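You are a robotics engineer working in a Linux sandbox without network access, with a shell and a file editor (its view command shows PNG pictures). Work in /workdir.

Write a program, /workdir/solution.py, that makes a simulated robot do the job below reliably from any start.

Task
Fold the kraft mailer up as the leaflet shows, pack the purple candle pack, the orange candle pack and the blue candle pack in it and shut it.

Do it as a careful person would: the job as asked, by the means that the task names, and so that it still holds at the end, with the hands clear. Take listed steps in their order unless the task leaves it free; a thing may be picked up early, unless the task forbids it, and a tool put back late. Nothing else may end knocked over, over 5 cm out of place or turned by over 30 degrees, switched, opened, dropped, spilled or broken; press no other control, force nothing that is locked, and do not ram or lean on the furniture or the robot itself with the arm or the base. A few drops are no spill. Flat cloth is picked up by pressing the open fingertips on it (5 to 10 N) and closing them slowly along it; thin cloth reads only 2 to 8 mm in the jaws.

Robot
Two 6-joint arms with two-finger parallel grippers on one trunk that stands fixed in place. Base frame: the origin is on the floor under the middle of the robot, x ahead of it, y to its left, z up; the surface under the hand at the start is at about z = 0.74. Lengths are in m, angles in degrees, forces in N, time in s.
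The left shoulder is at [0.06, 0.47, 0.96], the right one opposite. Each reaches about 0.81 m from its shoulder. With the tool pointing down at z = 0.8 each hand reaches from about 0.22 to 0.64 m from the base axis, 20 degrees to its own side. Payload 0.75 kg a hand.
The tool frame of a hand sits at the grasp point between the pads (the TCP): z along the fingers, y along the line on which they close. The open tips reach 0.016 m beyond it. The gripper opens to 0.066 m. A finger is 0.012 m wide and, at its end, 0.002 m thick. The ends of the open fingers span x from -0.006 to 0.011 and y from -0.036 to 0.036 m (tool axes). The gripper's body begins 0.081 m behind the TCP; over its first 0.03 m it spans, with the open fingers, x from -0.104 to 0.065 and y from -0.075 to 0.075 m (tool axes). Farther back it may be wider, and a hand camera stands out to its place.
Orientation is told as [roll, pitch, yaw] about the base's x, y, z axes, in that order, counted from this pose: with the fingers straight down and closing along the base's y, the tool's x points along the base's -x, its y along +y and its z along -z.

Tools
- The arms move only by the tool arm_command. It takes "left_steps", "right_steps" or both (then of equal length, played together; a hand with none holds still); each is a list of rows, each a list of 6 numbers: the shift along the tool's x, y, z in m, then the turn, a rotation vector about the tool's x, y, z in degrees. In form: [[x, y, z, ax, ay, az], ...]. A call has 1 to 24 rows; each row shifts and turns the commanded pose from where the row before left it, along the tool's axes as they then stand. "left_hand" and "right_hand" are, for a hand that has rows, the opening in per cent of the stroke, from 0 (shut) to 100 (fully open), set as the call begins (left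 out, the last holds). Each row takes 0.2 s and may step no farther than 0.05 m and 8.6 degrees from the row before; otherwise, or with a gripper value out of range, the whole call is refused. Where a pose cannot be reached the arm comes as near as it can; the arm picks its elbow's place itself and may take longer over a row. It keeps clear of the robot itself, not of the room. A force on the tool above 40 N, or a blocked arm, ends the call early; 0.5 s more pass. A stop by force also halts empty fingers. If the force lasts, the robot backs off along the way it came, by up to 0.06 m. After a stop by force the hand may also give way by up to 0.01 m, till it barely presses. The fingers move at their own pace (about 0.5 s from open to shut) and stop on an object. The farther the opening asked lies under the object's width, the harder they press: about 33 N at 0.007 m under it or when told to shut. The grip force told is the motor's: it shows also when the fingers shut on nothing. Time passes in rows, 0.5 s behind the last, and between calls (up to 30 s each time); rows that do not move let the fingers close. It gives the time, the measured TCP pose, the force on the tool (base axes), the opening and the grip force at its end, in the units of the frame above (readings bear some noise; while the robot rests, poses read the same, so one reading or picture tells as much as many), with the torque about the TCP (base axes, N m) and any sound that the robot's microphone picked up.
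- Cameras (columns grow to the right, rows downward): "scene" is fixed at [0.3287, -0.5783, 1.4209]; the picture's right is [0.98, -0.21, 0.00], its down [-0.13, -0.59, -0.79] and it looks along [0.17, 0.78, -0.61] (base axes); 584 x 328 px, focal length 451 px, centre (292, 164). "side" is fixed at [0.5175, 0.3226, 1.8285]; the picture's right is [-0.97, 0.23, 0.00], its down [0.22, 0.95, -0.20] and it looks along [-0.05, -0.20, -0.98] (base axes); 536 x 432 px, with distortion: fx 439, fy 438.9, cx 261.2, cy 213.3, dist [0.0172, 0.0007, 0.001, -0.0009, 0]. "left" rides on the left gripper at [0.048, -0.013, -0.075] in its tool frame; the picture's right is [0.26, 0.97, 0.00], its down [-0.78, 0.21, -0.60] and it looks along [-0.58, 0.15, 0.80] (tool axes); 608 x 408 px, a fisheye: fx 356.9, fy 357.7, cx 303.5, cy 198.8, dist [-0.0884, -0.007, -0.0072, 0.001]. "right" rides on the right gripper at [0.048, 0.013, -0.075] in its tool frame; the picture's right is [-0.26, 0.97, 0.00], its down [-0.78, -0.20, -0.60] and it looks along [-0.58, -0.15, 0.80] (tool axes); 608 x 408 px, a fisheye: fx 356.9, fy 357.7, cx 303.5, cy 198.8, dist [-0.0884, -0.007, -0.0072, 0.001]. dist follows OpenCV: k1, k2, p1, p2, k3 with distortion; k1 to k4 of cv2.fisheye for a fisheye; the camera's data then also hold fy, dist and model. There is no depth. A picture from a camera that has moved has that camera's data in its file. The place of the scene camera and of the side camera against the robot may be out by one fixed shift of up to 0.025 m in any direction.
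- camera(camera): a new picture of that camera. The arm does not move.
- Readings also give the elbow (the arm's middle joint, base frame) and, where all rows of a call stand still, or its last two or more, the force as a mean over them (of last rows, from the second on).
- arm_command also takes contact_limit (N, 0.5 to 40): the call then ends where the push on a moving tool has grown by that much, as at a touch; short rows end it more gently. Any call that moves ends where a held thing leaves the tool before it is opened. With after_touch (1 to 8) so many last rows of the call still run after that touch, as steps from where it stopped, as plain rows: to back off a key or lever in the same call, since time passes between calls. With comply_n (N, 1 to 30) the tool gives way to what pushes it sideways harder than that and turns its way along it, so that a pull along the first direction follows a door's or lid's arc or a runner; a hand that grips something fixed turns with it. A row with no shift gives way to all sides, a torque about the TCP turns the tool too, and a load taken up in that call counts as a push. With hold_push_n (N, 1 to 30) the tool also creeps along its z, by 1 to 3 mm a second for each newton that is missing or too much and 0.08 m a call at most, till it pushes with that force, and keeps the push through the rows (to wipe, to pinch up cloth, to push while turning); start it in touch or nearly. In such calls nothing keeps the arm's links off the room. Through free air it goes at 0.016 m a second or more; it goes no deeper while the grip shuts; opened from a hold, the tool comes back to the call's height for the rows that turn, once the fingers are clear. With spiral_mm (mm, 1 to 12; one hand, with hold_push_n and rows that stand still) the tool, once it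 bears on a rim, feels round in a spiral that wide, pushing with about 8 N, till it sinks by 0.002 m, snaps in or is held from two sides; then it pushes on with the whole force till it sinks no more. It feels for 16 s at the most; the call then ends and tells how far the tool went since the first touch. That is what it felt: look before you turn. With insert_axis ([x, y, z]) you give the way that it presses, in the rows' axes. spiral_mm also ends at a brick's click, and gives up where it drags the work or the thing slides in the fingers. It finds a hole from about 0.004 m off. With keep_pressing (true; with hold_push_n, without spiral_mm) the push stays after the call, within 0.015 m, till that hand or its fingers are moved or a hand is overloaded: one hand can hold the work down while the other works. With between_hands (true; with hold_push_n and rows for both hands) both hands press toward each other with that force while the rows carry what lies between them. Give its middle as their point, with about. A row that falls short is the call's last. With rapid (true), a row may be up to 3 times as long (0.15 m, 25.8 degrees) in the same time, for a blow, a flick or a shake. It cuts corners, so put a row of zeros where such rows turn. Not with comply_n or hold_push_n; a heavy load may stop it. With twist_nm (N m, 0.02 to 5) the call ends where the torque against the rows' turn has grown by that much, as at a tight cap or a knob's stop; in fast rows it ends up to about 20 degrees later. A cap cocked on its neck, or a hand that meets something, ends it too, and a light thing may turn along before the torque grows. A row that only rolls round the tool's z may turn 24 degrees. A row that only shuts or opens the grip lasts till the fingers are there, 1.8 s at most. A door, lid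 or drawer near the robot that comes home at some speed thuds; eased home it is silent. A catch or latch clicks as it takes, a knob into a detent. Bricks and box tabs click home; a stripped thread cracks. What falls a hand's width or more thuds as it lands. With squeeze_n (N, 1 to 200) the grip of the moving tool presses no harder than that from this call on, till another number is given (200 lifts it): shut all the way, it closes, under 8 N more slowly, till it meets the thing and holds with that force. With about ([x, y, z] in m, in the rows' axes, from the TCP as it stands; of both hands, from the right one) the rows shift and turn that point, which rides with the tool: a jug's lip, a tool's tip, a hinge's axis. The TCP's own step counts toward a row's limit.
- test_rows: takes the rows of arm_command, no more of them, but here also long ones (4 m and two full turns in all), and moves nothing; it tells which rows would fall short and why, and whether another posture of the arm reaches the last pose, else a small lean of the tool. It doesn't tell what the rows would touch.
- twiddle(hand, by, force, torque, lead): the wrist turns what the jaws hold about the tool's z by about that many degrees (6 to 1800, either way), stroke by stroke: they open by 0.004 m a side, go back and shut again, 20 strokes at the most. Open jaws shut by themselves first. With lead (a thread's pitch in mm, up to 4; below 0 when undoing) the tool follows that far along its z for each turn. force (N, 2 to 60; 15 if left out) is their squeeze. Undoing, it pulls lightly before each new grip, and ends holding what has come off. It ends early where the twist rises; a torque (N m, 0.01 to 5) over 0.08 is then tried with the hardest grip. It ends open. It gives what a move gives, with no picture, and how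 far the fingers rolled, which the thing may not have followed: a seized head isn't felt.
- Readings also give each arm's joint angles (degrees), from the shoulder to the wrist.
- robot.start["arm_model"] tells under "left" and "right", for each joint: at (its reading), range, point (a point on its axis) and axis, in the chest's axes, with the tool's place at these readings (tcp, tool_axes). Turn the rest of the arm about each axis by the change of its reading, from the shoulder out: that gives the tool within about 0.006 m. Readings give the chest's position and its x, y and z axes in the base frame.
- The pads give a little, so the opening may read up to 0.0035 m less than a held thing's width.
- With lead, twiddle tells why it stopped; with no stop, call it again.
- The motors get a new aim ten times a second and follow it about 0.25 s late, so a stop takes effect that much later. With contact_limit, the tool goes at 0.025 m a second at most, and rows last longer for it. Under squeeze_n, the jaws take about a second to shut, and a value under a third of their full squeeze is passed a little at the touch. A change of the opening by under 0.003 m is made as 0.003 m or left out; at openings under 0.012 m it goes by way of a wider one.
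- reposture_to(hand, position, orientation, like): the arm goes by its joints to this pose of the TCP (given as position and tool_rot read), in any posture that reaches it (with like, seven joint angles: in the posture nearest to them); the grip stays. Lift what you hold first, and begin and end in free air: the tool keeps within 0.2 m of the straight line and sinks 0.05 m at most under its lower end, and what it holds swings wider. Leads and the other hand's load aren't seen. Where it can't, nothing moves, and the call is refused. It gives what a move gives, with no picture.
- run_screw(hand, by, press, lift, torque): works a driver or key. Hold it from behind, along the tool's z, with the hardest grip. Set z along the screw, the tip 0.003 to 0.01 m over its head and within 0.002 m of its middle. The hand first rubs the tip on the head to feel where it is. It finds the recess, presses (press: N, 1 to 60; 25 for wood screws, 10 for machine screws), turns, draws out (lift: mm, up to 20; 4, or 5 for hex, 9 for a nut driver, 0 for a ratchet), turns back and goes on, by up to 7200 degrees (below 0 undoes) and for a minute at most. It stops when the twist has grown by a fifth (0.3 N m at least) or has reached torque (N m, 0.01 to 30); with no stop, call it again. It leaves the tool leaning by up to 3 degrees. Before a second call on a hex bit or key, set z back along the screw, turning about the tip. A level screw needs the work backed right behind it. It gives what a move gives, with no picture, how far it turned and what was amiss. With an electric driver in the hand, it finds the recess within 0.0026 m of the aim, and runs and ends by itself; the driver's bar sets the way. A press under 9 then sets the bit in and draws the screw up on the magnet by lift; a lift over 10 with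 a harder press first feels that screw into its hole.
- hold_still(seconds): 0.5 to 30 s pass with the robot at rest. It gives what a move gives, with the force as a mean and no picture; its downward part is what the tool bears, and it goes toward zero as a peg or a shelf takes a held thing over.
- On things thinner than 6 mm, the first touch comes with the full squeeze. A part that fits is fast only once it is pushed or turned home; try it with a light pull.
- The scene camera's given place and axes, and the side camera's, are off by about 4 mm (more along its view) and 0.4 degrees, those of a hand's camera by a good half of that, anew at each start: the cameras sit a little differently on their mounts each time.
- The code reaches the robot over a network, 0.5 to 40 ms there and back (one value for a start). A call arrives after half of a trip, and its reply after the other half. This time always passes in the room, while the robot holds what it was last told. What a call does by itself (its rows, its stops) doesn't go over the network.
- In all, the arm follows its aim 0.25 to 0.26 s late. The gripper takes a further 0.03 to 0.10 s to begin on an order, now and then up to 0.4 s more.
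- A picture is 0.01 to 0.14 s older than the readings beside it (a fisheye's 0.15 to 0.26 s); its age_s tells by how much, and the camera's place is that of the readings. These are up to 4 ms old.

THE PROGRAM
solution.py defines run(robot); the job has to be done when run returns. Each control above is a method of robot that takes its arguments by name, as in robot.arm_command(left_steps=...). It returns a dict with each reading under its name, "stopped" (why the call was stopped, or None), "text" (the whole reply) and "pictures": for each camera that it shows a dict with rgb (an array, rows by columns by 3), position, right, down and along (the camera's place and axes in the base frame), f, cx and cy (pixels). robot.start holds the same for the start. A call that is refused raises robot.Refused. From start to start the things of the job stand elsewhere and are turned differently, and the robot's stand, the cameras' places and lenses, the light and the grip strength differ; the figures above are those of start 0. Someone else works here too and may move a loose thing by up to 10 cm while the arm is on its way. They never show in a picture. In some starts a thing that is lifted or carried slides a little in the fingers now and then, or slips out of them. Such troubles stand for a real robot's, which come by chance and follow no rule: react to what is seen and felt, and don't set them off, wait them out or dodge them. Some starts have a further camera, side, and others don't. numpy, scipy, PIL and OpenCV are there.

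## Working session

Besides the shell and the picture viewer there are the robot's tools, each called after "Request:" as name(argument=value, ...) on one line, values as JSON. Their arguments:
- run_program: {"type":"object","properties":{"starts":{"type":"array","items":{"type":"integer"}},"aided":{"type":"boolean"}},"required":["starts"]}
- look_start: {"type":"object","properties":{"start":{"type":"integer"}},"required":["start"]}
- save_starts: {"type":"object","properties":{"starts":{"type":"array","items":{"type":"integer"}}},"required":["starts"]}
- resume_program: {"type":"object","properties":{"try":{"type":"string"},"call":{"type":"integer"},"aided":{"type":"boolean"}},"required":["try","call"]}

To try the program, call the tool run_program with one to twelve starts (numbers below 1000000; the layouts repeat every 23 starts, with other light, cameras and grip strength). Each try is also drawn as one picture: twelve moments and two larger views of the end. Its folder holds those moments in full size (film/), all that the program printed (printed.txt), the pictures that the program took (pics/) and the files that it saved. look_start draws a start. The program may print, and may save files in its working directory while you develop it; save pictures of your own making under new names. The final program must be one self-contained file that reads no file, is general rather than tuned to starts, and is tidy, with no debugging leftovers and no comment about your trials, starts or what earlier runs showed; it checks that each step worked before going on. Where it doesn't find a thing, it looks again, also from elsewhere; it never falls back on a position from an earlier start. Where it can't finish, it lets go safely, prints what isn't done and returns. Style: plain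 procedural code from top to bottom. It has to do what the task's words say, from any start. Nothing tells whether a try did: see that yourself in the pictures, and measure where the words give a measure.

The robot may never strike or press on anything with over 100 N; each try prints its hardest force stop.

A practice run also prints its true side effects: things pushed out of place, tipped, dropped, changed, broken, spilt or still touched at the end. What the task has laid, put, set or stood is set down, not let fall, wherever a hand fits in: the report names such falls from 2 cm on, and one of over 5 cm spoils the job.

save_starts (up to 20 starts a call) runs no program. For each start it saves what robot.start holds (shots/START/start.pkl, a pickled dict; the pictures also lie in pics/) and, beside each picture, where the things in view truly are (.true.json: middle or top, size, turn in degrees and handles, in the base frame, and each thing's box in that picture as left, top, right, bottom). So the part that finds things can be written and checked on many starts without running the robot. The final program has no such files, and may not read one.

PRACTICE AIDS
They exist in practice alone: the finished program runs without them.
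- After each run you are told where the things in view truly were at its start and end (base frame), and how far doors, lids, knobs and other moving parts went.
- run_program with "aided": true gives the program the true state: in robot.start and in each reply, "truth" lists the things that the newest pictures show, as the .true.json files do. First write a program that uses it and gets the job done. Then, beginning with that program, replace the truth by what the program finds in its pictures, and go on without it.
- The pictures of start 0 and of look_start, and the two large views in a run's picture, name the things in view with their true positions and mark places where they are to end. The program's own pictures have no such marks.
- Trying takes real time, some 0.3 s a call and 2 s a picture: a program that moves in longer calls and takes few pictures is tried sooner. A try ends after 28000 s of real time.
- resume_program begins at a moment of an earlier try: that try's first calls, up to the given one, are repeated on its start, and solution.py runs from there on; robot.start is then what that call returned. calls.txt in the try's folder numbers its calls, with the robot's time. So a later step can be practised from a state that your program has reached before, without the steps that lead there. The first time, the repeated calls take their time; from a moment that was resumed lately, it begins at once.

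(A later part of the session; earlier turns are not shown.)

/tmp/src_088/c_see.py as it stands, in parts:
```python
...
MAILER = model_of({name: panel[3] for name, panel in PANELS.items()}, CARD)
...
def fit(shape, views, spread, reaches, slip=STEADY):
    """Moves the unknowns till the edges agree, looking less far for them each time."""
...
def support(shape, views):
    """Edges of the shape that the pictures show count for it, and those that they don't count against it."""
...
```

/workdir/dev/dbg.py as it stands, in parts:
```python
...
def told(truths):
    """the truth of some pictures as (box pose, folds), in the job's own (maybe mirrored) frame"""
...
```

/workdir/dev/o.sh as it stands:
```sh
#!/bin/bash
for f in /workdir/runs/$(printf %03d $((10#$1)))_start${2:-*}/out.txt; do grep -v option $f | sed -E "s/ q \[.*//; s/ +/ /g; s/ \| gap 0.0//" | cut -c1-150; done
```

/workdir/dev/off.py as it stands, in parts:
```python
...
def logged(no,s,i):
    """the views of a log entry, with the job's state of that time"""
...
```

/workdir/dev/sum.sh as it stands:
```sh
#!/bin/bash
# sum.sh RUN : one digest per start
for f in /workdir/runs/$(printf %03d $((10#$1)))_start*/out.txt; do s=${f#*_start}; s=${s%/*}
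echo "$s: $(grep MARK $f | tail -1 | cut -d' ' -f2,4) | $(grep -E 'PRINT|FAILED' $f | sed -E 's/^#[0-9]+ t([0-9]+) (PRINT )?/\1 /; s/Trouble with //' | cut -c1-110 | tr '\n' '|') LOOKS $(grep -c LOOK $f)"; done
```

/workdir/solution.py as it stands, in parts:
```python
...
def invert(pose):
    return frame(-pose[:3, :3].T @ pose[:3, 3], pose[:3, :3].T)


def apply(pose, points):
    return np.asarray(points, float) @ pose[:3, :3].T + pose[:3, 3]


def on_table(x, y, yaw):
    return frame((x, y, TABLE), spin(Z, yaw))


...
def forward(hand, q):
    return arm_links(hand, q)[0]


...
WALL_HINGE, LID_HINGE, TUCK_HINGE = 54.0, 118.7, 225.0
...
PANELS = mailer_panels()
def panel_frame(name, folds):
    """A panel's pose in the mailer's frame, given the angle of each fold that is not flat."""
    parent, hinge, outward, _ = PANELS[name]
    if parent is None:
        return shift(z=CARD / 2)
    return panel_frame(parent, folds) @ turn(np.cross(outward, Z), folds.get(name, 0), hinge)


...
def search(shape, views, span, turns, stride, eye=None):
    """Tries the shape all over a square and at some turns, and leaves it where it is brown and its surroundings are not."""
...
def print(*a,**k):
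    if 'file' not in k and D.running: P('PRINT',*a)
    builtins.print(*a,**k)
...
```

```bash
cd /workdir; sed -n '/^def stop_front/,$p' /tmp/src_088/e_lid.py; dev/sum.sh 88 | cut -c1-330; for s in 0 1 2 3 4 6 8 10 11 12 13; do echo == $s; dev/o.sh 88 $s | awk '/MARK tuck/{f=1} f' | grep -v "!!\|look\|real" | cut -c1-140 | head -14; done
```

```text
def stop_front():
    """Sets the right fingertips against the front wall, so that the mailer cannot slide away from under the lid."""
    def plan(x, tilt, toward, roll):
        spot = fingertip((x, 2 - WALL_HINGE, 32), tilt, toward, roll, -Y)
        near = shift(y=-16) @ spot
        return [stage(backed(near, 45)), stage(near)] + [stage(spot, folds=folds, touch=("front",)) for folds in ({}, {"lid": 60, "tuck": 110})]

    stages = choose("right", product((0, 20), (50, 44, 56), (-35, -45), (270, 0)), plan)
    job.pinned, arms["right"].clamping = True, False
    play("right", stages[1:2], 12)
    play("right", stages[2:3], 4)
    say("stop", "right")


def shut_lid(tucked=116):
    """Folds the tuck flap in with one finger and the lid down with the other till the flap is inside, and presses the lid home."""
    lid, now = job.folds["lid"], job.folds["tuck"]

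    def plan(x, lean, side):
        def at(lid, tuck, on_tuck, on_lid=58, gap=None, finger=0, tilt=None, push=0):
            folds = {**job.folds, "lid": lid, "tuck": tuck}
            behind = apply(panel_frame("lid", folds), (x, TUCK_HINGE - on_lid, -CARD / 2))
            ahead = apply(panel_frame("tuck", folds), (x, TUCK_HINGE + on_tuck, -CARD / 2))
            across = unit(ahead - behind) if tilt is None else np.array([0, -cos(tilt), sin(tilt)])
            gap = np.linalg.norm(ahead - behind) if gap is None else gap
            middle = ((behind + ahead) / 2, ahead - across * gap / 2, behind + across * gap / 2)[finger]
            pose = aim(middle, spin(across, lean) @ np.cross(across, -X), side * across)
            return stage(pose, gap, (0, 0, -push), {"lid": lid, "tuck": max(tuck, now)}, ("lid", "tuck"))

        def sweeping(angle, tuck, tilt, push):
            angle = max(angle, min(lid, 110 - 0.6 * tuck))
            clear_of_lid = 180 - job.folds["back"] - angle - np.degrees(np.arcsin((44 * sin(tuck) + 2) / OPEN))
            closing = angle > lid + 5
            return at(angle, tuck, 44, gap=OPEN, finger=1, tilt=min(tilt, clear_of_lid + 8 * closing), push=push * closing)

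        sweep = [sweeping(*step) for step in ((0, now - 15, 42, 0), (6, now + 10, 42, 2), (14, max(80, now + 15), 40, 4), (20, 100, 36, 5), (24, tucked, 30, 5))]
        carry = [at(max(sweep[-1].folds["lid"], angle), tuck, on_tuck, push=6) for angle, tuck, on_tuck in (
            (26, tucked, 44), (34, tucked, 42), (42, tucked, 40), (50, tucked, 38), (58, tucked, 36), (64, tucked - 3, 35), (68, 106, 33))]
        home = [at(angle, 100, 0, on_lid, OPEN, -1, tilt, 6)
                for angle, on_lid, tilt in ((70, 56, -8), (74, 54, 12), (82, 48, 16), (90, 44, 12))]
        return [stage(backed(sweep[0].pose, 45), OPEN)] + sweep + carry + home

    stages = choose("left", product((-30,), (35, 45, 25), (1, -1)), plan)
    play("left", stages[1:4], 8)
    play("left", stages[4:6], 6)
    allfolds("swept")
    play("left", stages[6:9], 6)
    allfolds("carried 42")
    play("left", stages[9:12], 6)
    allfolds("carried 64")
    play("left", stages[12:], 6)
    press("left", 15)
    allfolds("home")
    if pose_of("left")[2, 3] - goal_of("left")[2, 3] > 5:
        press("left", 26)
        allfolds("harder")
    withdraw("left", 60, 15)
    job.folds.update({"lid": 90, "tuck": 90})
    unpin()
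0: t738 walls | 244 placing the blank: the arm was stopped: stopped in row 4 (left hand): the force on the tool passed its lim|839 [51] LOOK FAILED (395 234 -93) d(0 0 -0) E(-11 6 6) 467 0.59 fr=88/88 Lfrea=95/4 Rwi*=0/-7 3s|846 [52] LOOK FAILED (395 234 -93) d(0 0 -0) E(-11 6 6) 900 0.60 fr=88/88 Lfrea=95/4 Rwi*=0/-7 6s|856 [53
1: t1523 tuck |  LOOKS 18
10: t1644 tuck |  LOOKS 19
11: t681 walls | 748 righting the back wall: the left hand finds no room to work.|773 righting the back wall: the left hand finds no room to work.|783 FAILED Trouble('righting the back wall did not work') achieve:1874 < fold_side:1978 < do_job:2046 < guarde| LOOKS 10
12: t1578 tuck |  LOOKS 19
13: t1616 tuck |  LOOKS 17
2: t1559 tuck | 1481 folding the tuck flap: the left arm cannot follow a move.|1756 FAILED Trouble('shutting the lid did not work') achieve:1874 < do_job:2057 < guarded:2169| LOOKS 21
3: t1552 tuck | 1751 FAILED Trouble('shutting the lid did not work') achieve:1874 < do_job:2057 < guarded:2169| LOOKS 19
4: t1603 tuck |  LOOKS 21
6: t1530 tuck | 1251 packing a candle pack: a pack has slipped out of the fingers.| LOOKS 18
7: t593 walls | 768 FAILED Trouble('folding in a front ear did not work') achieve:1874 < fold_side:1977 < do_job:2046 < guarde| LOOKS 13
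8: t1599 tuck | 1402 packing a candle pack: a pack has slipped out of the fingers.| LOOKS 17
== 0
== 1
#999 t1523 MARK tuck
#1018 t1546 stop r 18 -59 33 | err -2 -3 1 | F 13 -5 3
#1028 t1566 swept l -32 12 118 | err -2 -2 2 | F 2 8 2 | gap 66.1
#1030 t1566 [112] ~ (406 179 -93) ba=91 fr=90 li=22 tu=116 Lwi=95
#1033 t1570 carried 42 l -33 1 109 | err -3 3 1 | F 1 8 2 | gap 56.3
#1035 t1570 [113] ~ (405 179 -92) ba=91 fr=90 li=32 tu=124 Lwi=95 Rwi=95
#1038 t1574 carried 64 l -33 -10 91 | err -3 4 5 | F -0 5 7 | gap 56.6
#1040 t1574 [114] ~ (405 179 -92) ba=91 fr=90 li=51 tu=123 Lwi=95 Rwi=95
#1045 t1582 home l -35 -36 75 | err -5 2 -2 | F 0 4 15 | gap 65.8
#1047 t1582 [115] ~ (402 183 -87) ba=91 fr=89 li=91 tu=88 Lwi=95 Rwi=95
#1059 t1596 [116] LOOK (402 185 -87) d(-3 -5 6) E(-0 1 0) 578 0.98 li=89/91 tu=89/88 2s
== 2
#1047 t1559 MARK tuck
#1068 t1584 stop r 20 -58 33 | err -0 -2 1 | F 9 -4 2
#1079 t1604 swept l -30 13 117 | err -0 -2 1 | F 2 10 1 | gap 65.9
#1081 t1604 [105] ~ (409 172 -95) ba=91 fr=90 li=22 tu=118 Lwi=95
#1086 t1610 carried 42 l -33 1 109 | err -3 2 2 | F 2 9 3 | gap 56.8
#1088 t1610 [106] ~ (406 173 -94) ba=91 fr=90 li=29 tu=125 Lwi=95 Rwi=95
#1093 t1617 carried 64 l -33 -9 91 | err -3 5 6 | F -1 6 6 | gap 57.5
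#1095 t1617 [107] ~ (400 175 -92) ba=91 fr=91 li=40 tu=130 Lwi=95 Rwi=95
#1100 t1625 home l -34 -21 93 | err -4 17 16 | F -2 10 15 | gap 65.9
#1102 t1625 [108] ~ (395 176 -90) ba=91 fr=91 li=52 tu=123 Lwi=95 Rwi=95
#1103 t1626 harder l -34 -21 92 | err -4 17 16 | F 0 6 25 | gap 66.1
#1105 t1626 [109] ~ (395 176 -90) ba=91 fr=91 li=53 tu=123 Lwi=95 Rwi=95
#1118 t1640 [110] LOOK (412 195 -82) d(-15 -1 14) E(-0 1 0) 560 0.96 li=21/23 tu=65/61 Rwi*=89/95 3s
#1129 t1657 stop r 0 -57 33 | err 0 -2 1 | F 8 -5 7
== 3
#1048 t1552 MARK tuck
#1069 t1580 stop r 1 -59 32 | err 1 -3 0 | F 16 -4 5
#1080 t1601 swept l -31 12 117 | err -1 -3 1 | F -0 8 2 | gap 66.0
#1082 t1601 [107] ~ (415 178 -95) ba=91 fr=90 li=26 tu=117 Lwi=94 Rwi=95
#1085 t1606 carried 42 l -32 0 109 | err -2 2 1 | F 1 11 1 | gap 56.8
#1087 t1606 [108] ~ (414 178 -94) ba=91 fr=90 li=34 tu=123 Lwi=94 Rwi=95
#1092 t1611 carried 64 l -32 -10 90 | err -2 4 5 | F 0 8 5 | gap 56.8
#1094 t1611 [109] ~ (414 178 -94) ba=91 fr=90 li=52 tu=124 Lwi=94 Rwi=90
#1098 t1619 home l -32 -19 95 | err -2 19 18 | F 1 12 15 | gap 66.0
#1100 t1619 [110] ~ (411 180 -93) ba=91 fr=90 li=61 tu=106 Lwi=94 Rwi=89
#1101 t1620 harder l -33 -20 94 | err -3 18 18 | F 1 6 28 | gap 66.0
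#1103 t1620 [111] ~ (411 180 -93) ba=91 fr=90 li=61 tu=106 Lwi=94 Rwi=89
#1116 t1633 [112] LOOK (426 170 -80) d(7 9 16) E(1 1 -0) 682 0.98 li=27/28 tu=73/71 Rwi*=96/89 3s
#1127 t1650 stop r -1 -60 30 | err -1 -4 -2 | F 5 -5 5
== 4
#1096 t1603 MARK tuck
#1117 t1628 stop r 19 -59 33 | err -1 -3 1 | F 14 -3 4
#1128 t1651 swept l -31 14 118 | err -1 -1 2 | F 1 10 2 | gap 66.0
#1130 t1651 [113] ~ (420 171 -96) ba=91 fr=90 li=21 tu=116 Lwi=95 Rwi=96
#1133 t1656 carried 42 l -33 2 109 | err -3 4 1 | F 1 10 2 | gap 56.8
#1135 t1656 [114] ~ (418 172 -94) ba=91 fr=90 li=28 tu=125 Lwi=95 Rwi=94
#1140 t1661 carried 64 l -33 -9 91 | err -3 5 6 | F 0 8 6 | gap 56.1
#1142 t1661 [115] ~ (415 173 -92) ba=91 fr=91 li=44 tu=129 Lwi=95 Rwi=94
#1145 t1668 home l -33 -23 91 | err -3 15 14 | F 0 9 16 | gap 66.0
#1147 t1668 [116] ~ (411 174 -91) ba=91 fr=91 li=61 tu=112 Lwi=95 Rwi=94
#1148 t1669 harder l -33 -24 90 | err -3 14 13 | F -2 4 26 | gap 66.0
#1150 t1669 [117] ~ (411 174 -91) ba=91 fr=91 li=62 tu=113 Lwi=95 Rwi=94
#1163 t1683 [118] LOOK (418 194 -88) d(-15 -4 7) E(1 -1 1) 676 0.97 li=27/26 tu=62/60 3s
#1174 t1701 stop r -1 -59 33 | err -1 -3 1 | F 11 -5 6
== 6
#1013 t1530 MARK tuck
#1034 t1557 stop r 20 -58 32 | err -0 -2 -0 | F 16 -4 4
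#1045 t1579 swept l -31 12 118 | err -1 -2 2 | F 2 9 4 | gap 65.9
#1047 t1579 [102] ~ (407 177 -95) ba=91 fr=90 li=24 tu=113 Lwi=96 Rwi=96
#1052 t1586 carried 42 l -33 -0 109 | err -3 1 1 | F 2 9 2 | gap 56.2
#1054 t1586 [103] ~ (405 178 -94) ba=91 fr=90 li=32 tu=122 Lwi=94 Rwi=93
#1060 t1593 carried 64 l -32 -11 91 | err -2 3 5 | F 1 5 6 | gap 56.4
#1062 t1593 [104] ~ (404 178 -94) ba=91 fr=90 li=51 tu=122 Lwi=94 Rwi=93
#1067 t1601 home l -35 -37 74 | err -5 2 -3 | F 0 7 11 | gap 65.9
#1069 t1601 [105] ~ (399 182 -90) ba=91 fr=89 li=91 tu=88 Lwi=94 Rwi=93
#1082 t1616 [106] LOOK (405 186 -89) d(-3 -7 6) E(-0 0 1) 732 0.97 li=86/91 tu=90/88 3s
== 8
#1002 t1599 MARK tuck
#1021 t1623 stop r 18 -59 35 | err -2 -3 3 | F 7 -2 3
#1031 t1645 swept l -31 12 118 | err -1 -3 1 | F 1 8 2 | gap 66.0
#1033 t1645 [109] ~ (404 185 -96) ba=91 fr=90 li=23 tu=116 Lwi=96 Rwi=94
#1036 t1650 carried 42 l -32 0 109 | err -2 2 1 | F 2 10 2 | gap 56.7
#1038 t1650 [110] ~ (403 186 -95) ba=91 fr=90 li=33 tu=122 Lwi=95 Rwi=94
#1043 t1656 carried 64 l -33 -10 90 | err -3 4 4 | F 1 10 4 | gap 57.6
#1045 t1656 [111] ~ (401 186 -95) ba=91 fr=90 li=51 tu=124 Lwi=95 Rwi=94
#1050 t1664 home l -36 -36 75 | err -6 3 -2 | F 1 7 10 | gap 66.0
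#1052 t1664 [112] ~ (393 190 -91) ba=91 fr=89 li=91 tu=88 Lwi=95 Rwi=94
#1064 t1678 [113] LOOK (396 189 -91) d(-4 -9 6) E(-0 1 -1) 329 0.77 li=92/91 tu=55/88 2s
== 10
#1018 t1644 MARK tuck
#1037 t1672 stop r -2 -59 33 | err -2 -3 1 | F 13 -4 4
#1047 t1692 swept l -32 13 119 | err -2 -1 2 | F 2 10 1 | gap 65.9
#1049 t1692 [111] ~ (410 178 -93) ba=91 fr=90 li=20 tu=118 Lwi=95
#1052 t1697 carried 42 l -34 4 110 | err -4 6 2 | F 1 11 4 | gap 56.2
#1054 t1697 [112] ~ (406 180 -90) ba=91 fr=91 li=20 tu=129 Lwi=95 Rwi=95
#1057 t1701 carried 64 l -34 -6 95 | err -4 8 10 | F -2 6 9 | gap 56.6
#1059 t1701 [113] ~ (406 180 -90) ba=91 fr=91 li=36 tu=129 Lwi=95 Rwi=95
#1063 t1709 home l -34 -19 94 | err -4 19 17 | F -3 9 16 | gap 66.2
#1065 t1709 [114] ~ (403 180 -89) ba=91 fr=91 li=56 tu=117 Lwi=95 Rwi=95
#1066 t1710 harder l -34 -20 92 | err -4 18 16 | F -2 7 27 | gap 65.9
#1068 t1710 [115] ~ (403 180 -89) ba=91 fr=91 li=58 tu=119 Lwi=95 Rwi=95
#1080 t1724 [116] LOOK (413 188 -86) d(-12 -4 8) E(0 2 -1) 531 0.98 li=31/31 tu=76/75 2s
#1090 t1742 stop r -1 -57 32 | err -1 -2 0 | F 10 -4 4
== 11
== 12
#1071 t1578 MARK tuck
#1092 t1604 stop r 19 -58 33 | err -1 -3 1 | F 12 -3 5
#1103 t1624 swept l -31 12 118 | err -1 -3 1 | F 1 8 2 | gap 65.9
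#1105 t1624 [110] ~ (416 179 -95) ba=91 fr=90 li=25 tu=117 Lwi=96 Rwi=95
#1108 t1629 carried 42 l -32 -0 109 | err -2 2 1 | F 0 9 1 | gap 56.3
#1110 t1629 [111] ~ (415 179 -94) ba=91 fr=90 li=35 tu=123 Lwi=96 Rwi=95
#1113 t1632 carried 64 l -32 -11 91 | err -2 3 6 | F 0 7 5 | gap 56.5
#1115 t1632 [112] ~ (415 179 -94) ba=91 fr=90 li=54 tu=122 Lwi=96 Rwi=95
#1120 t1641 home l -31 -40 77 | err -1 -1 -0 | F 1 4 15 | gap 65.1
#1122 t1641 [113] ~ (409 182 -90) ba=91 fr=89 li=91 tu=88 Lwi=96 Rwi=95
#1133 t1655 [114] LOOK (420 181 -89) d(-2 -5 6) E(1 1 -0) 903 0.98 li=85/91 tu=92/88 3s
#1143 t1672 stop r -0 -59 33 | err -0 -3 1 | F 14 -4 5
#1151 t1685 swept l -30 1 105 | err 0 -1 2 | F -2 -8 1 | gap 65.7
#1153 t1685 [117] ~ (413 182 -89) ba=91 fr=89 li=91 tu=88 Lwi=96 Rwi=95
== 13
#982 t1616 MARK tuck
#1001 t1641 stop r 19 -58 33 | err -1 -2 1 | F 16 -5 3
#1011 t1661 swept l -31 13 119 | err -1 -2 2 | F 0 9 2 | gap 66.1
#1013 t1661 [107] ~ (415 192 -93) ba=91 fr=90 li=25 tu=114 Lwi=96 Rwi=95
#1016 t1666 carried 42 l -33 -0 109 | err -3 1 1 | F 3 9 2 | gap 56.3
#1018 t1666 [108] ~ (413 193 -92) fr=90 li=35 tu=121 Lwi=93 Rwi=95
#1021 t1670 carried 64 l -32 -11 91 | err -2 3 5 | F 1 6 5 | gap 56.7
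#1023 t1670 [109] ~ (413 193 -92) ba=91 fr=90 li=54 tu=120 Lwi=93 Rwi=95
#1028 t1679 home l -35 -36 75 | err -5 3 -1 | F -0 4 13 | gap 65.8
#1030 t1679 [110] ~ (410 197 -87) ba=91 fr=89 li=91 tu=88 Lwi=93 Rwi=95
#1042 t1692 [111] LOOK (409 194 -88) d(-4 -3 7) E(-0 -0 -1) 655 0.93 li=90/91 tu=89/88 2s
```

```bash
cd /workdir; sed -n '150,200p' dev/dbg.py | cut -c1-260; cat dev/mont.py; sed -n '/^CARD/,/^def panel_frame/p' src/a_geom.py | cut -c1-200
```

```text
    if not postures(hand,poses[0]): return 'far0'
    for q in postures(hand,poses[0]):
        rows=[]
        for i,p in enumerate(poses):
            path=trace(hand,q,[p],40)
            if path is None: rows.append((-999,'far',i));break
            for q in path:
                pts=arm_points(hand,q,0);j=np.minimum(q-JOINT_RANGE[:,0],JOINT_RANGE[:,1]-q)
                rows+=[(j.min(),'q%d=%.0f'%(j.argmin()+1,q[j.argmin()]),i),(2*(abs(q[4])-5),'straight',i),(np.maximum(pts[:,0]-195,pts[:,2]-835).min(),'slab',i),(min(theirs.query(pts)[0].min()-20,hand_clearance(forward(hand,q),0,theirs.data)-5),'other',i),(han
        out.append('%.0f %s@%d'%min(rows))
    return ' / '.join(out)
def survey(hand,options,plan,least=0):
    for o in options:
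        st=plan(*o);print(o,why(st),'| arm',arm_why(hand,[in_room(a.pose) for a in st]))
    raise Trouble('surveyed')
def true_packs(cam='side'):
    if not D.aided: return
    tr=job.robot.camera(camera=cam).get('truth') or []
    ps=[t for t in tr if t['name']=='candle pack']
    box=told([tr])[0];box=job.box if box is None else box
    P('   packs',*['(%.0f %.0f %.0f y%.0f t%.0f)'%(*apply(invert(box),1000*np.array(t['centre'])),wrap(t['yaw']-yaw_of(box)),t['tilt']) for t in ps if t['tilt']<80 or np.hypot(*apply(invert(box),1000*np.array(t['centre']))[:2])<120])
    return ps
class Scored(Exception): pass
def score_of(f,*a):
    global choose
    keep=choose
    def fake(hand,options,plan,least=-5):
        best=(-99,None,None,None)
        for o in options:
            st=plan(*o);room=min(8,min(clearance(s) for s in st))
            if room>best[0]:
                r,q,_=best_posture(hand,[in_room(s.pose) for s in st],(False,))
                if q is not None and min(room,r)>best[0]: best=(min(room,r),o,trace(hand,q,[in_room(s.pose) for s in st],40)[-1],hand)
        raise Scored(best)
    choose=fake;pinned=job.pinned;job.pinned=False
    try: f(*a)
    except Scored as e: return e.args[0]
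    finally: choose=keep;job.pinned=pinned

def allfolds(tag,cams=('side','scene')):
    say(tag,'left')
    if not D.aided: return
    trs=[];views=[]
    for c in cams:
        if c in job.robot.start['pictures']:
            trs.append(job.robot.camera(camera=c).get('truth'));views.append(dict(name=c,call=D.pic))
    box,f=told(trs);D.log.append(dict(tag=tag,views=views))
    P('[%d]'%(len(D.log)-1),'~',where(box),'TILT%d'%D.tilt if D.tilt>1 else '',' '.join('%s=%.0f'%(short(k),f[k]) for k in ('back','front','lid','tuck','left wing','right wing') if k in f))

def note_failure():
    e=sys.exc_info()[1];P('FAILED',repr(e),' < '.join('%s:%d'%(t.name,t.lineno) for t in traceback.extract_tb(e.__traceback__)[::-1]))
"""mont.py RUN START 'indices' [cols] [scale] [cams]"""
import sys;sys.path.insert(0,'/workdir/dev')
from off import *
no,s=int(sys.argv[1]),(None if sys.argv[2]=='-' else sys.argv[2]);ims=[]
for i in eval(sys.argv[3]):
    views,e=logged(no,s,i)
    for v in views:
        if len(sys.argv)>6 and v.name not in sys.argv[6].split(','): continue
        im=v.picture['rgb'].copy();cv2.putText(im,'%d %s'%(i,e['tag']),(5,20),0,.7,(255,0,0),2);ims.append(im)
montage(ims,'/workdir/m1.png',cols=int(sys.argv[4]) if len(sys.argv)>4 else 3,scale=float(sys.argv[5]) if len(sys.argv)>5 else .8)
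CARD = 3.0
WALL_HINGE, LID_HINGE, TUCK_HINGE = 54.0, 118.7, 225.0
EAR_HINGE, WING_HINGE = 99.8, 92.0
OUTER_HINGE, TOP_HINGE, INNER_HINGE, INNER_EDGE = 103.3, 168.3, 175.3, 239.3
SIDES = {"left": -1, "right": 1}
ENDS = {"front": -1, "back": 1}


def mirrored(half):
    return half + [(-x, y) for x, y in reversed(half)]


def mailer_panels():
    """Each panel's parent, a point on its hinge, the way that it points from there, and its outline."""
    panels = {
        "base": (None, None, None, mirrored([(OUTER_HINGE, -54), (OUTER_HINGE, 54)])),
        "front": ("base", -WALL_HINGE * Y, -Y, mirrored([(3, -108.5), (9, -113), (12, -119), (99, -119), (99, -54)])),
        "back": ("base", WALL_HINGE * Y, Y, mirrored([(99, 54), (99, LID_HINGE)])),
        "lid": ("back", LID_HINGE * Y, Y, mirrored([(WING_HINGE, LID_HINGE), (WING_HINGE, TUCK_HINGE)])),
        "tuck": ("lid", TUCK_HINGE * Y, Y, mirrored([(88, TUCK_HINGE), (88, 266), (84.5, 277), (77, 283), (70, 284.5)])),
    }
    ear = [(EAR_HINGE, 57.3), (145.5, 57.3), (149, 61), (149, 101.5), (127, 115.7), (EAR_HINGE, 117.7)]
    wing = [(92, 121), (110, 126.5), (125, 138), (137, 151), (149, 168), (149, 199.5), (92, 220.5)]
    for side, s in SIDES.items():
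        for end, e in ENDS.items():
            panels[f"{side} {end} ear"] = (end, s * EAR_HINGE * X, s * X, [(s * x, e * y) for x, y in ear])
        panels[f"{side} wing"] = ("lid", s * WING_HINGE * X, s * X, [(s * x, y) for x, y in wing])
        for name, parent, near, far, wide, narrow in (
                ("outer", "base", OUTER_HINGE, TOP_HINGE, 55.3, 55.3),
                ("top", f"{side} outer", TOP_HINGE, INNER_HINGE, 53, 52),
                ("inner", f"{side} top", INNER_HINGE, INNER_EDGE, 51.6, 48)):
            outline = [(s * near, -wide), (s * far, -narrow), (s * far, narrow), (s * near, wide)]
            panels[f"{side} {name}"] = (parent, s * near * X, s * X, outline)
    return panels


PANELS = mailer_panels()


def panel_frame(name, folds):
```

```bash
cd /workdir; python3 dev/mont.py 90 0 '[116,117,118]' 4 0.75 >/dev/null; sed -n '/^def fit/,$p' src/c_see.py
```

```text
def fit(shape, views, spread, reaches, slip=STEADY):
    """Moves the unknowns till the edges agree, looking less far for them each time."""
    spread = {key: np.atleast_1d(values).astype(float) for key, values in spread.items()}
    spread.update({("slip", index): slip for index in range(len(views))})
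    moved = {("slip", index): view.slip.copy() for index, view in enumerate(views)}
    for reach in reaches:
        for view in views:
            match_edges(shape, view, reach)
        doubt = improve(shape, views, spread, moved, reach / 4)
    return doubt


def agreement(shape, views):
    """How many points of the shape's rim the pictures bear out, and their share of those in view."""
    borne = []
    for view in views:
        match_edges(shape, view, 2.5)
        borne += list(view.edges.clear[view.edges.rim] > 0.3)
    return sum(borne), sum(borne) / max(1, len(borne))


def search(shape, views, span, turns, stride, eye=None):
    """Tries the shape all over a square and at some turns, and leaves it where it is brown and its surroundings are not."""
    steps = np.arange(-span, span + 1, stride)
    shifts = np.array(list(product(steps, steps, (0,))), np.float32)
    middle = apply(shape.pose, mailer_points(shape.folds)[1:].mean(0) * (shape.model is MAILER)) * (1, 1, 0)
    scores = np.zeros((len(turns), len(shifts)))
    for view in views:
        camera = camera_pose(view)
        edges = edges_of(shape, camera[:3, 3] if eye is None else eye)
        some = np.flatnonzero(edges.rim)[::max(1, edges.rim.sum() // 70)]
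        probes = np.vstack([edges.points[some] + side * stride * edges.across[some] for side in (-1, 1)])
        for score, angle in zip(scores, turns if len(some) else ()):
            seen = apply(invert(camera) @ turn(Z, angle, middle), probes) + (shifts @ camera[:3, :3])[:, None]
            inside, outside = np.split(sample(view.brown, project(view.picture, seen.astype(np.float32))), 2, axis=1)
            score += np.nan_to_num(np.clip(inside - outside, -0.2, 0.2)).sum(1)
    angle, place = np.unravel_index(scores.argmax(), scores.shape)
    shape.pose = frame(shifts[place]) @ turn(Z, turns[angle], middle) @ shape.pose


def support(shape, views):
    """Edges of the shape that the pictures show count for it, and those that they don't count against it."""
    total = 0
    for view in views:
        match_edges(shape, view, 3)
        edges = view.edges
        total += ((edges.clear - 0.5) * np.where(edges.rim, 1, 0.5)).sum() * min(1, np.median(np.r_[edges.scale, 1]))
    return total


def scan(shape, views, fold, low, high):
    """Tries a fold at the angles that it may have, and leaves it at the likeliest."""
    expected, scores = shape.folds[fold], {}
    for angle in (expected, *np.arange(low, high + 1, 5.0)):
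        shape.folds[fold] = angle
        if mailer_points(shape.folds)[:, 2].min() > -4:
            scores[angle] = support(shape, views) - 3 * abs(angle - expected) / (high - low)
    shape.folds[fold] = max(scores, key=scores.get, default=expected)
```

View /workdir/m1.png

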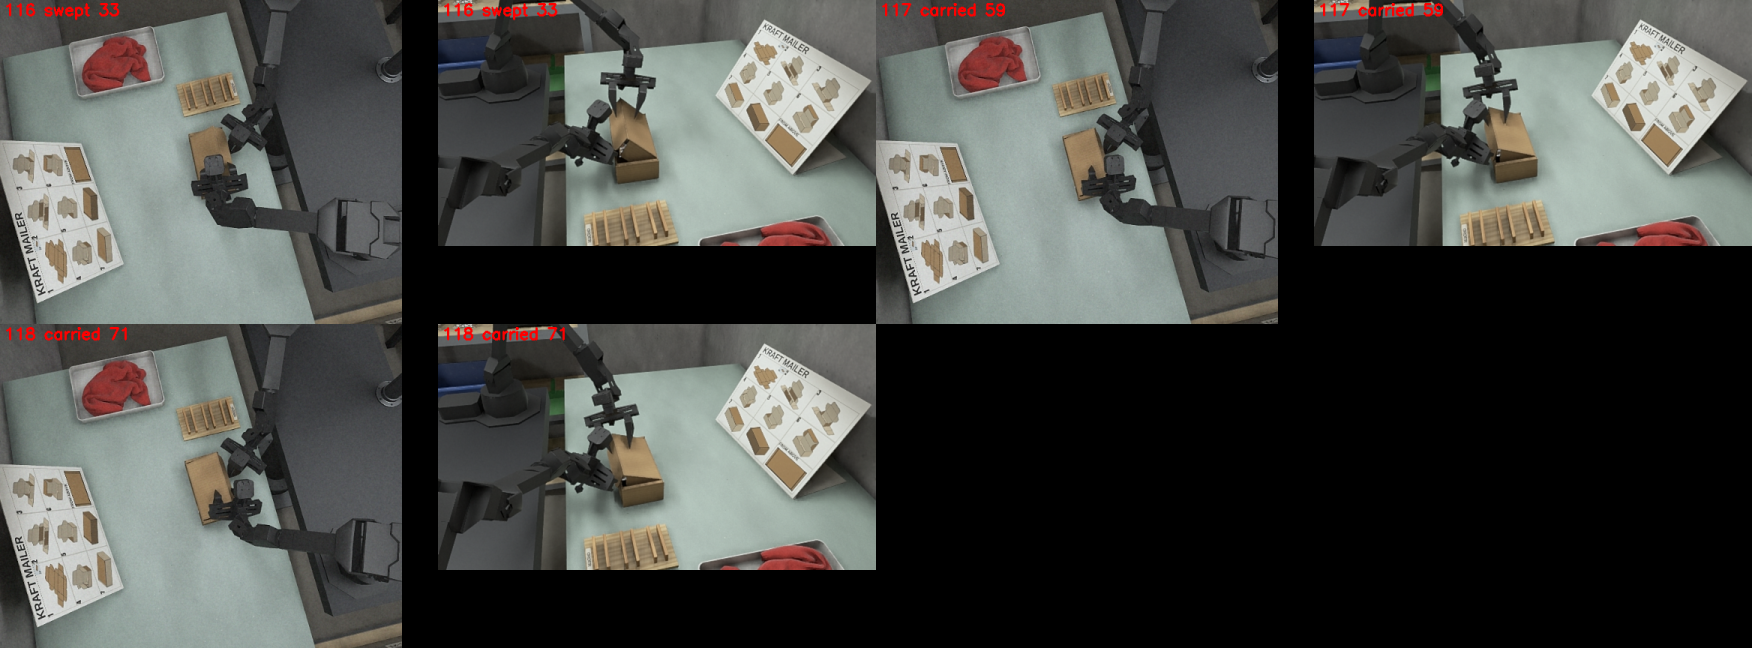

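```bash
cd /workdir; cat > dev/lidfit.py <<'E'
import sys,re,glob;sys.path.insert(0,'/workdir')
from solution import *
from scipy.optimize import brentq
for path in [p for r in sys.argv[1:] for p in sorted(glob.glob('runs/%03d_start*/out.txt'%int(r)))]:
    L=open(path).read().split('\n');g=[l for l in L if 'gauge' in l]
    gauge=np.array(re.search(r'gauge \[([^\]]*)\]',g[-1]).group(1).split(),float);n=0
    for a,b in zip(L,L[1:]):
        m=re.match(r'#\d+ t\d+ ((?:swept|carried) \d+) l .*err ([-\d ]+)\|.*gap ([\d.]+) q \[ ([-\d ]+)',a)
        if not m or '~' not in b: continue
        n+=1
        if n>2: break
        x,y,yaw=map(float,re.search(r'\(([-\d ]+)\)',b).group(1).split());box=on_table(x+gauge[0],y+gauge[1],yaw)
        li,tu=[float(re.search(k+r'=(-?\d+)',b).group(1)) for k in('li','tu')]
        pose=invert(box)@forward('left',np.array(m.group(4).split(),float));gap=float(m.group(3))
        tips=sorted([apply(pose,(0,s*gap/2,0)) for s in(1,-1)],key=lambda p:p[1])
        f={**dict.fromkeys(PANELS,0.),'back':91,'lid':li,'tuck':tu}
        r=apply(invert(panel_frame('lid',f)),tips[1]);t=apply(invert(panel_frame('tuck',f)),tips[0])
        print(path[5:-8],m.group(1),'li %.0f tu %.0f'%(li,tu),'rear tip: from corner %.0f off face %.1f'%(TUCK_HINGE-r[1],-r[2]-1.5),'| front tip: %.0f off %.1f'%(t[1]-TUCK_HINGE,-t[2]-1.5),'| tuck edge',apply(panel_frame('tuck',f),(0,284.5,0))[1:].round(0))
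E
python3 dev/lidfit.py 88 90
```

```text
088_start1 carried 42 li 32 tu 124 rear tip: from corner 61 off face 2.6 | front tip: 46 off -0.4 | tuck edge [-28. 101.]
088_start1 carried 64 li 51 tu 123 rear tip: from corner 61 off face 3.7 | front tip: 44 off -0.6 | tuck edge [-36.  72.]
088_start10 carried 42 li 20 tu 129 rear tip: from corner 63 off face 3.9 | front tip: 58 off -2.4 | tuck edge [-15. 114.]
088_start10 carried 64 li 36 tu 129 rear tip: from corner 63 off face 3.6 | front tip: 60 off -2.4 | tuck edge [-25.  93.]
088_start12 carried 42 li 35 tu 123 rear tip: from corner 61 off face 5.1 | front tip: 41 off -1.7 | tuck edge [-31.  97.]
088_start12 carried 64 li 54 tu 122 rear tip: from corner 61 off face 1.1 | front tip: 42 off 0.9 | tuck edge [-37.  68.]
088_start13 carried 42 li 35 tu 121 rear tip: from corner 61 off face -1.2 | front tip: 46 off 0.4 | tuck edge [-33.  97.]
088_start13 carried 64 li 54 tu 120 rear tip: from corner 62 off face 2.0 | front tip: 43 off -2.3 | tuck edge [-39.  68.]
088_start2 carried 42 li 29 tu 125 rear tip: from corner 64 off face -1.1 | front tip: 54 off -0.4 | tuck edge [-25. 104.]
088_start2 carried 64 li 40 tu 130 rear tip: from corner 70 off face -6.1 | front tip: 67 off 2.1 | tuck edge [-26.  88.]
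088_start3 carried 42 li 34 tu 123 rear tip: from corner 59 off face 6.3 | front tip: 41 off -0.9 | tuck edge [-30.  98.]
088_start3 carried 64 li 52 tu 124 rear tip: from corner 65 off face 2.9 | front tip: 45 off -2.1 | tuck edge [-35.  71.]
088_start4 carried 42 li 28 tu 125 rear tip: from corner 60 off face -0.2 | front tip: 52 off 2.1 | tuck edge [-25. 106.]
088_start4 carried 64 li 44 tu 129 rear tip: from corner 66 off face -0.2 | front tip: 56 off -0.1 | tuck edge [-29.  82.]
088_start6 carried 42 li 32 tu 122 rear tip: from corner 63 off face -5.2 | front tip: 53 off 0.8 | tuck edge [-30. 101.]
088_start6 carried 64 li 51 tu 122 rear tip: from corner 63 off face -1.0 | front tip: 48 off -1.0 | tuck edge [-37.  72.]
088_start8 carried 42 li 33 tu 122 rear tip: from corner 57 off face 2.2 | front tip: 44 off 2.3 | tuck edge [-31. 100.]
088_start8 carried 64 li 51 tu 124 rear tip: from corner 62 off face 3.6 | front tip: 45 off 0.1 | tuck edge [-35.  72.]
090_start0 swept 33 li 42 tu 99 rear tip: from corner 41 off face 5.6 | front tip: 22 off -0.9 | tuck edge [-56.  97.]
090_start0 carried 59 li 63 tu 98 rear tip: from corner 37 off face 7.7 | front tip: 17 off 1.3 | tuck edge [-61.  56.]
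090_start2 swept 33 li 41 tu 107 rear tip: from corner 41 off face 3.5 | front tip: 26 off 1.8 | tuck edge [-49.  94.]
090_start2 carried 59 li 64 tu 95 rear tip: from corner 33 off face 7.1 | front tip: 16 off 3.6 | tuck edge [-64.  55.]
090_start3 swept 33 li 44 tu 94 rear tip: from corner 39 off face 0.6 | front tip: 26 off 1.1 | tuck edge [-61.  96.]
090_start3 carried 59 li 67 tu 82 rear tip: from corner 31 off face 4.9 | front tip: 18 off 4.2 | tuck edge [-75.  54.]
```

```bash
cd /workdir; cat dev/off.py | cut -c1-240; cat > dev/t50.py <<'E'
import sys;sys.path.insert(0,'/workdir/dev')
from off import *
for no,s,i in eval(sys.argv[1]):
    views,e=logged(no,str(s),i);box,f=told([v.truth for v in views])
    m=SimpleNamespace(model=MAILER,pose=e['box2'],folds=dict(e['folds']));R={}
    fit(m,views,{"pose":(5,5,2)},(6,4,3));m.pose=e['box2']
    for l in range(20,91,10):
        for t in (0,30,60,90):
            m.folds.update(lid=l,tuck=t);R[l,t]=support(m,views)
    print(no,s,i,[v.name for v in views],'true',round(f['lid']),round(f.get('tuck',-99)))
    for t in (0,30,60,90): print('  t%2d'%t,*['%5.0f'%R[l,t] for l in range(20,91,10)])
E
OMP_NUM_THREADS=1 python3 dev/t50.py '[(90,2,117),(90,0,130),(90,3,125),(88,8,113),(88,12,114),(88,6,106)]'
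```

```text
"""offline access to the sources"""
import sys,os,glob,pickle,time;sys.path.insert(0,'/workdir/dev')
_src=''.join(open(f).read() for f in sorted(glob.glob('/workdir/src/[a-y]_*.py')))+open('/workdir/dev/dbg.py').read()
exec(compile(_src,'sources','exec'))
from cam import load,truth
from vis import montage
def start(s):
    st=load(s);begin(SimpleNamespace(start=st));return st
def true_box(s):
    t=truth(s)['kraft mailer'];return on_table(1000*t['centre'][0],1000*t['centre'][1],t['yaw'])
def diff(a,b):
    d=invert(b)@a;return np.r_[d[:2,3],yaw_of(d)]
def drawn(shape,view,reach=3,zoom=1):
    match_edges(shape,view,reach);e=view.edges;im=view.picture['rgb'].copy()
    uv=project(view.picture,apply(invert(camera_pose(view)),e.points))
    if view.name not in HANDS and len(uv):
        c=np.clip(uv.mean(0)-(101,68),0,(im.shape[1]-203,im.shape[0]-136)).astype(int);im=cv2.resize(im[c[1]:c[1]+136,c[0]:c[0]+203],None,fx=3,fy=3,interpolation=cv2.INTER_CUBIC);uv=(uv-c)*3+1
    for u,r,c in zip(uv,e.rim,e.clear):
        cv2.circle(im,tuple((u*8).astype(int).tolist()),10,((0,0,255) if r else (0,255,255)) if c>.3 else ((255,0,0) if r else (255,0,255)),-1,cv2.LINE_AA,3)
    return im
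def rundir(no,s=None): return sorted(glob.glob('/workdir/runs/%03d_start%s'%(no,'*' if s is None else s))+glob.glob('/workdir/runs/%03d_*'%no)*(s is None))[0]
def state(no,s,name):
    st=pickle.load(open(rundir(no,s)+'/mark_%s.pkl'%name,'rb'));job.reading=st['reading'];vars(job).update(st['job'])
    for h in HANDS: vars(arms[h]).update(st['arms'][h])
    D.out=sys.stdout
def logged(no,s,i):
    """the views of a log entry, with the job's state of that time"""
    d=rundir(no,s);e=pickle.load(open(d+'/log.pkl','rb'))['log'][i]
    calls=[int(l.split()[0]) for l in open(d+'/calls.txt') if l.strip().endswith('camera')]
    files=sorted((f for f in glob.glob(d+'/pics/*.png') if not os.path.basename(f).startswith('000')),key=lambda f:int(os.path.basename(f).split('_')[0]))
    at=dict(zip(calls[::-1],files[::-1]));views=[]
    for v in e['views']:
        rgb=cv2.imread(at[v['call']])[...,::-1].copy()
        if 'picture' not in v: views.append(SimpleNamespace(name=v['name'],picture=dict(rgb=rgb)));continue
        red,green,blue=np.moveaxis(cv2.GaussianBlur(rgb.astype(np.float32),(0,0),0.7)+8,2,0)
        views.append(SimpleNamespace(**{**v,'picture':dict(v['picture'],rgb=rgb)},slip=np.zeros(6),brown=(red-blue)/(red+blue)+(red-green)/(red+green),light=np.log(red+green)))
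    if 'off' in e:
        job.mounts=e['mounts'];job.box=e['box'];job.folds=dict(e['folds'])
        for h in HANDS: arms[h].offset=e['off'][h]
    return views,e
def true_rack(s):
    import json
    for f in sorted(glob.glob('/workdir/shots/%d/pics/*.true.json'%s)):
        j=json.load(open(f));L=j if isinstance(j,list) else [v for v in j.values() if isinstance(v,list)][0]
        for t in L:
            if isinstance(t,dict) and t.get('name')=='order rack': return on_table(1000*t['centre'][0],1000*t['centre'][1],t['yaw'])
    ps=[t for f in glob.glob('/workdir/shots/%d/pics/*.true.json'%s) for v in json.load(open(f)).values() if isinstance(v,list) for t in v if isinstance(t,dict) and t.get('name')=='candle pack']
    c=np.unique([t['centre'] for t in ps],axis=0) if ps else np.array([[.4,-.3,0]])
    return on_table(*1000*c.mean(0)[:2],ps[0]['yaw'] if ps else 0)Traceback (most recent call last):
  File "/workdir/dev/t50.py", line 6, in <module>
    fit(m,views,{"pose":(5,5,2)},(6,4,3));m.pose=e['box2']
    ~~~^^^^^^^^^^^^^^^^^^^^^^^^^^^^^^^^^^
  File "sources", line 843, in fit
  File "sources", line 750, in match_edges
AttributeError: 'types.SimpleNamespace' object has no attribute 'rack'
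```

```bash
cd /workdir; sed -i 's/^for no,s,i in eval(sys.argv\[1\]):/for no,s,i in eval(sys.argv[1]):\n    state(no,str(s),"tuck")/' dev/t50.py; OMP_NUM_THREADS=1 python3 dev/t50.py '[(90,2,117),(90,0,130),(90,3,125),(88,8,113),(88,12,114),(88,6,106)]'
```

```text
90 2 117 ['scene', 'side', 'left', 'right'] true 44 9
  t 0   -26     1    46   263    97    65    89    82
  t30   -20    10   124   168    73    61    88    83
  t60   -15    29    48   164    51    46    96   110
  t90    -4    28    72   180    88   103   165   172
90 0 130 ['scene', 'side', 'left', 'right', 'scene', 'side', 'left', 'right'] true 55 7
  t 0  -145   -57    50   177   478   180   151    86
  t30  -134   -18   125   229   323   183   162   100
  t60  -126   -23    96   185   240   100    85    49
  t90  -104   -26    87   162   307   171   129   126
90 3 125 ['scene', 'side', 'left', 'right'] true 55 -1
  t 0    79   118   122   141   287   168   147   121
  t30    92   122   135   163   218   144   117   114
  t60    65    78    89   118   183   132   109   112
  t90    63    75    84   110   211   159   174   177
88 8 113 ['scene', 'left', 'right'] true 91 88
  t 0    17    16    10     1   -13   -12    20    87
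  t30    18    13     5    -5   -19   -21    13    97
  t60   -10    -9   -17   -34   -53   -29    30   134
  t90    -3   -13   -28   -45   -54   -21   110   180
88 12 114 ['scene', 'side', 'left', 'right'] true 91 88
  t 0    54    38    29     6   -23    -3    45   156
  t30    71    24    -7   -23   -30   -13    43   176
  t60    42   -22   -56   -69   -77   -47    65   223
  t90    24    -8   -44   -66   -67   -32   178   277
88 6 106 ['scene', 'side', 'left', 'right'] true 91 88
  t 0    89   104   106    82    74    80   101   160
  t30    80    88    75    78    68    67    93   171
  t60    42    62    62    47    34    52    89   212
  t90    51    68    61    38    31    61   185   277
```

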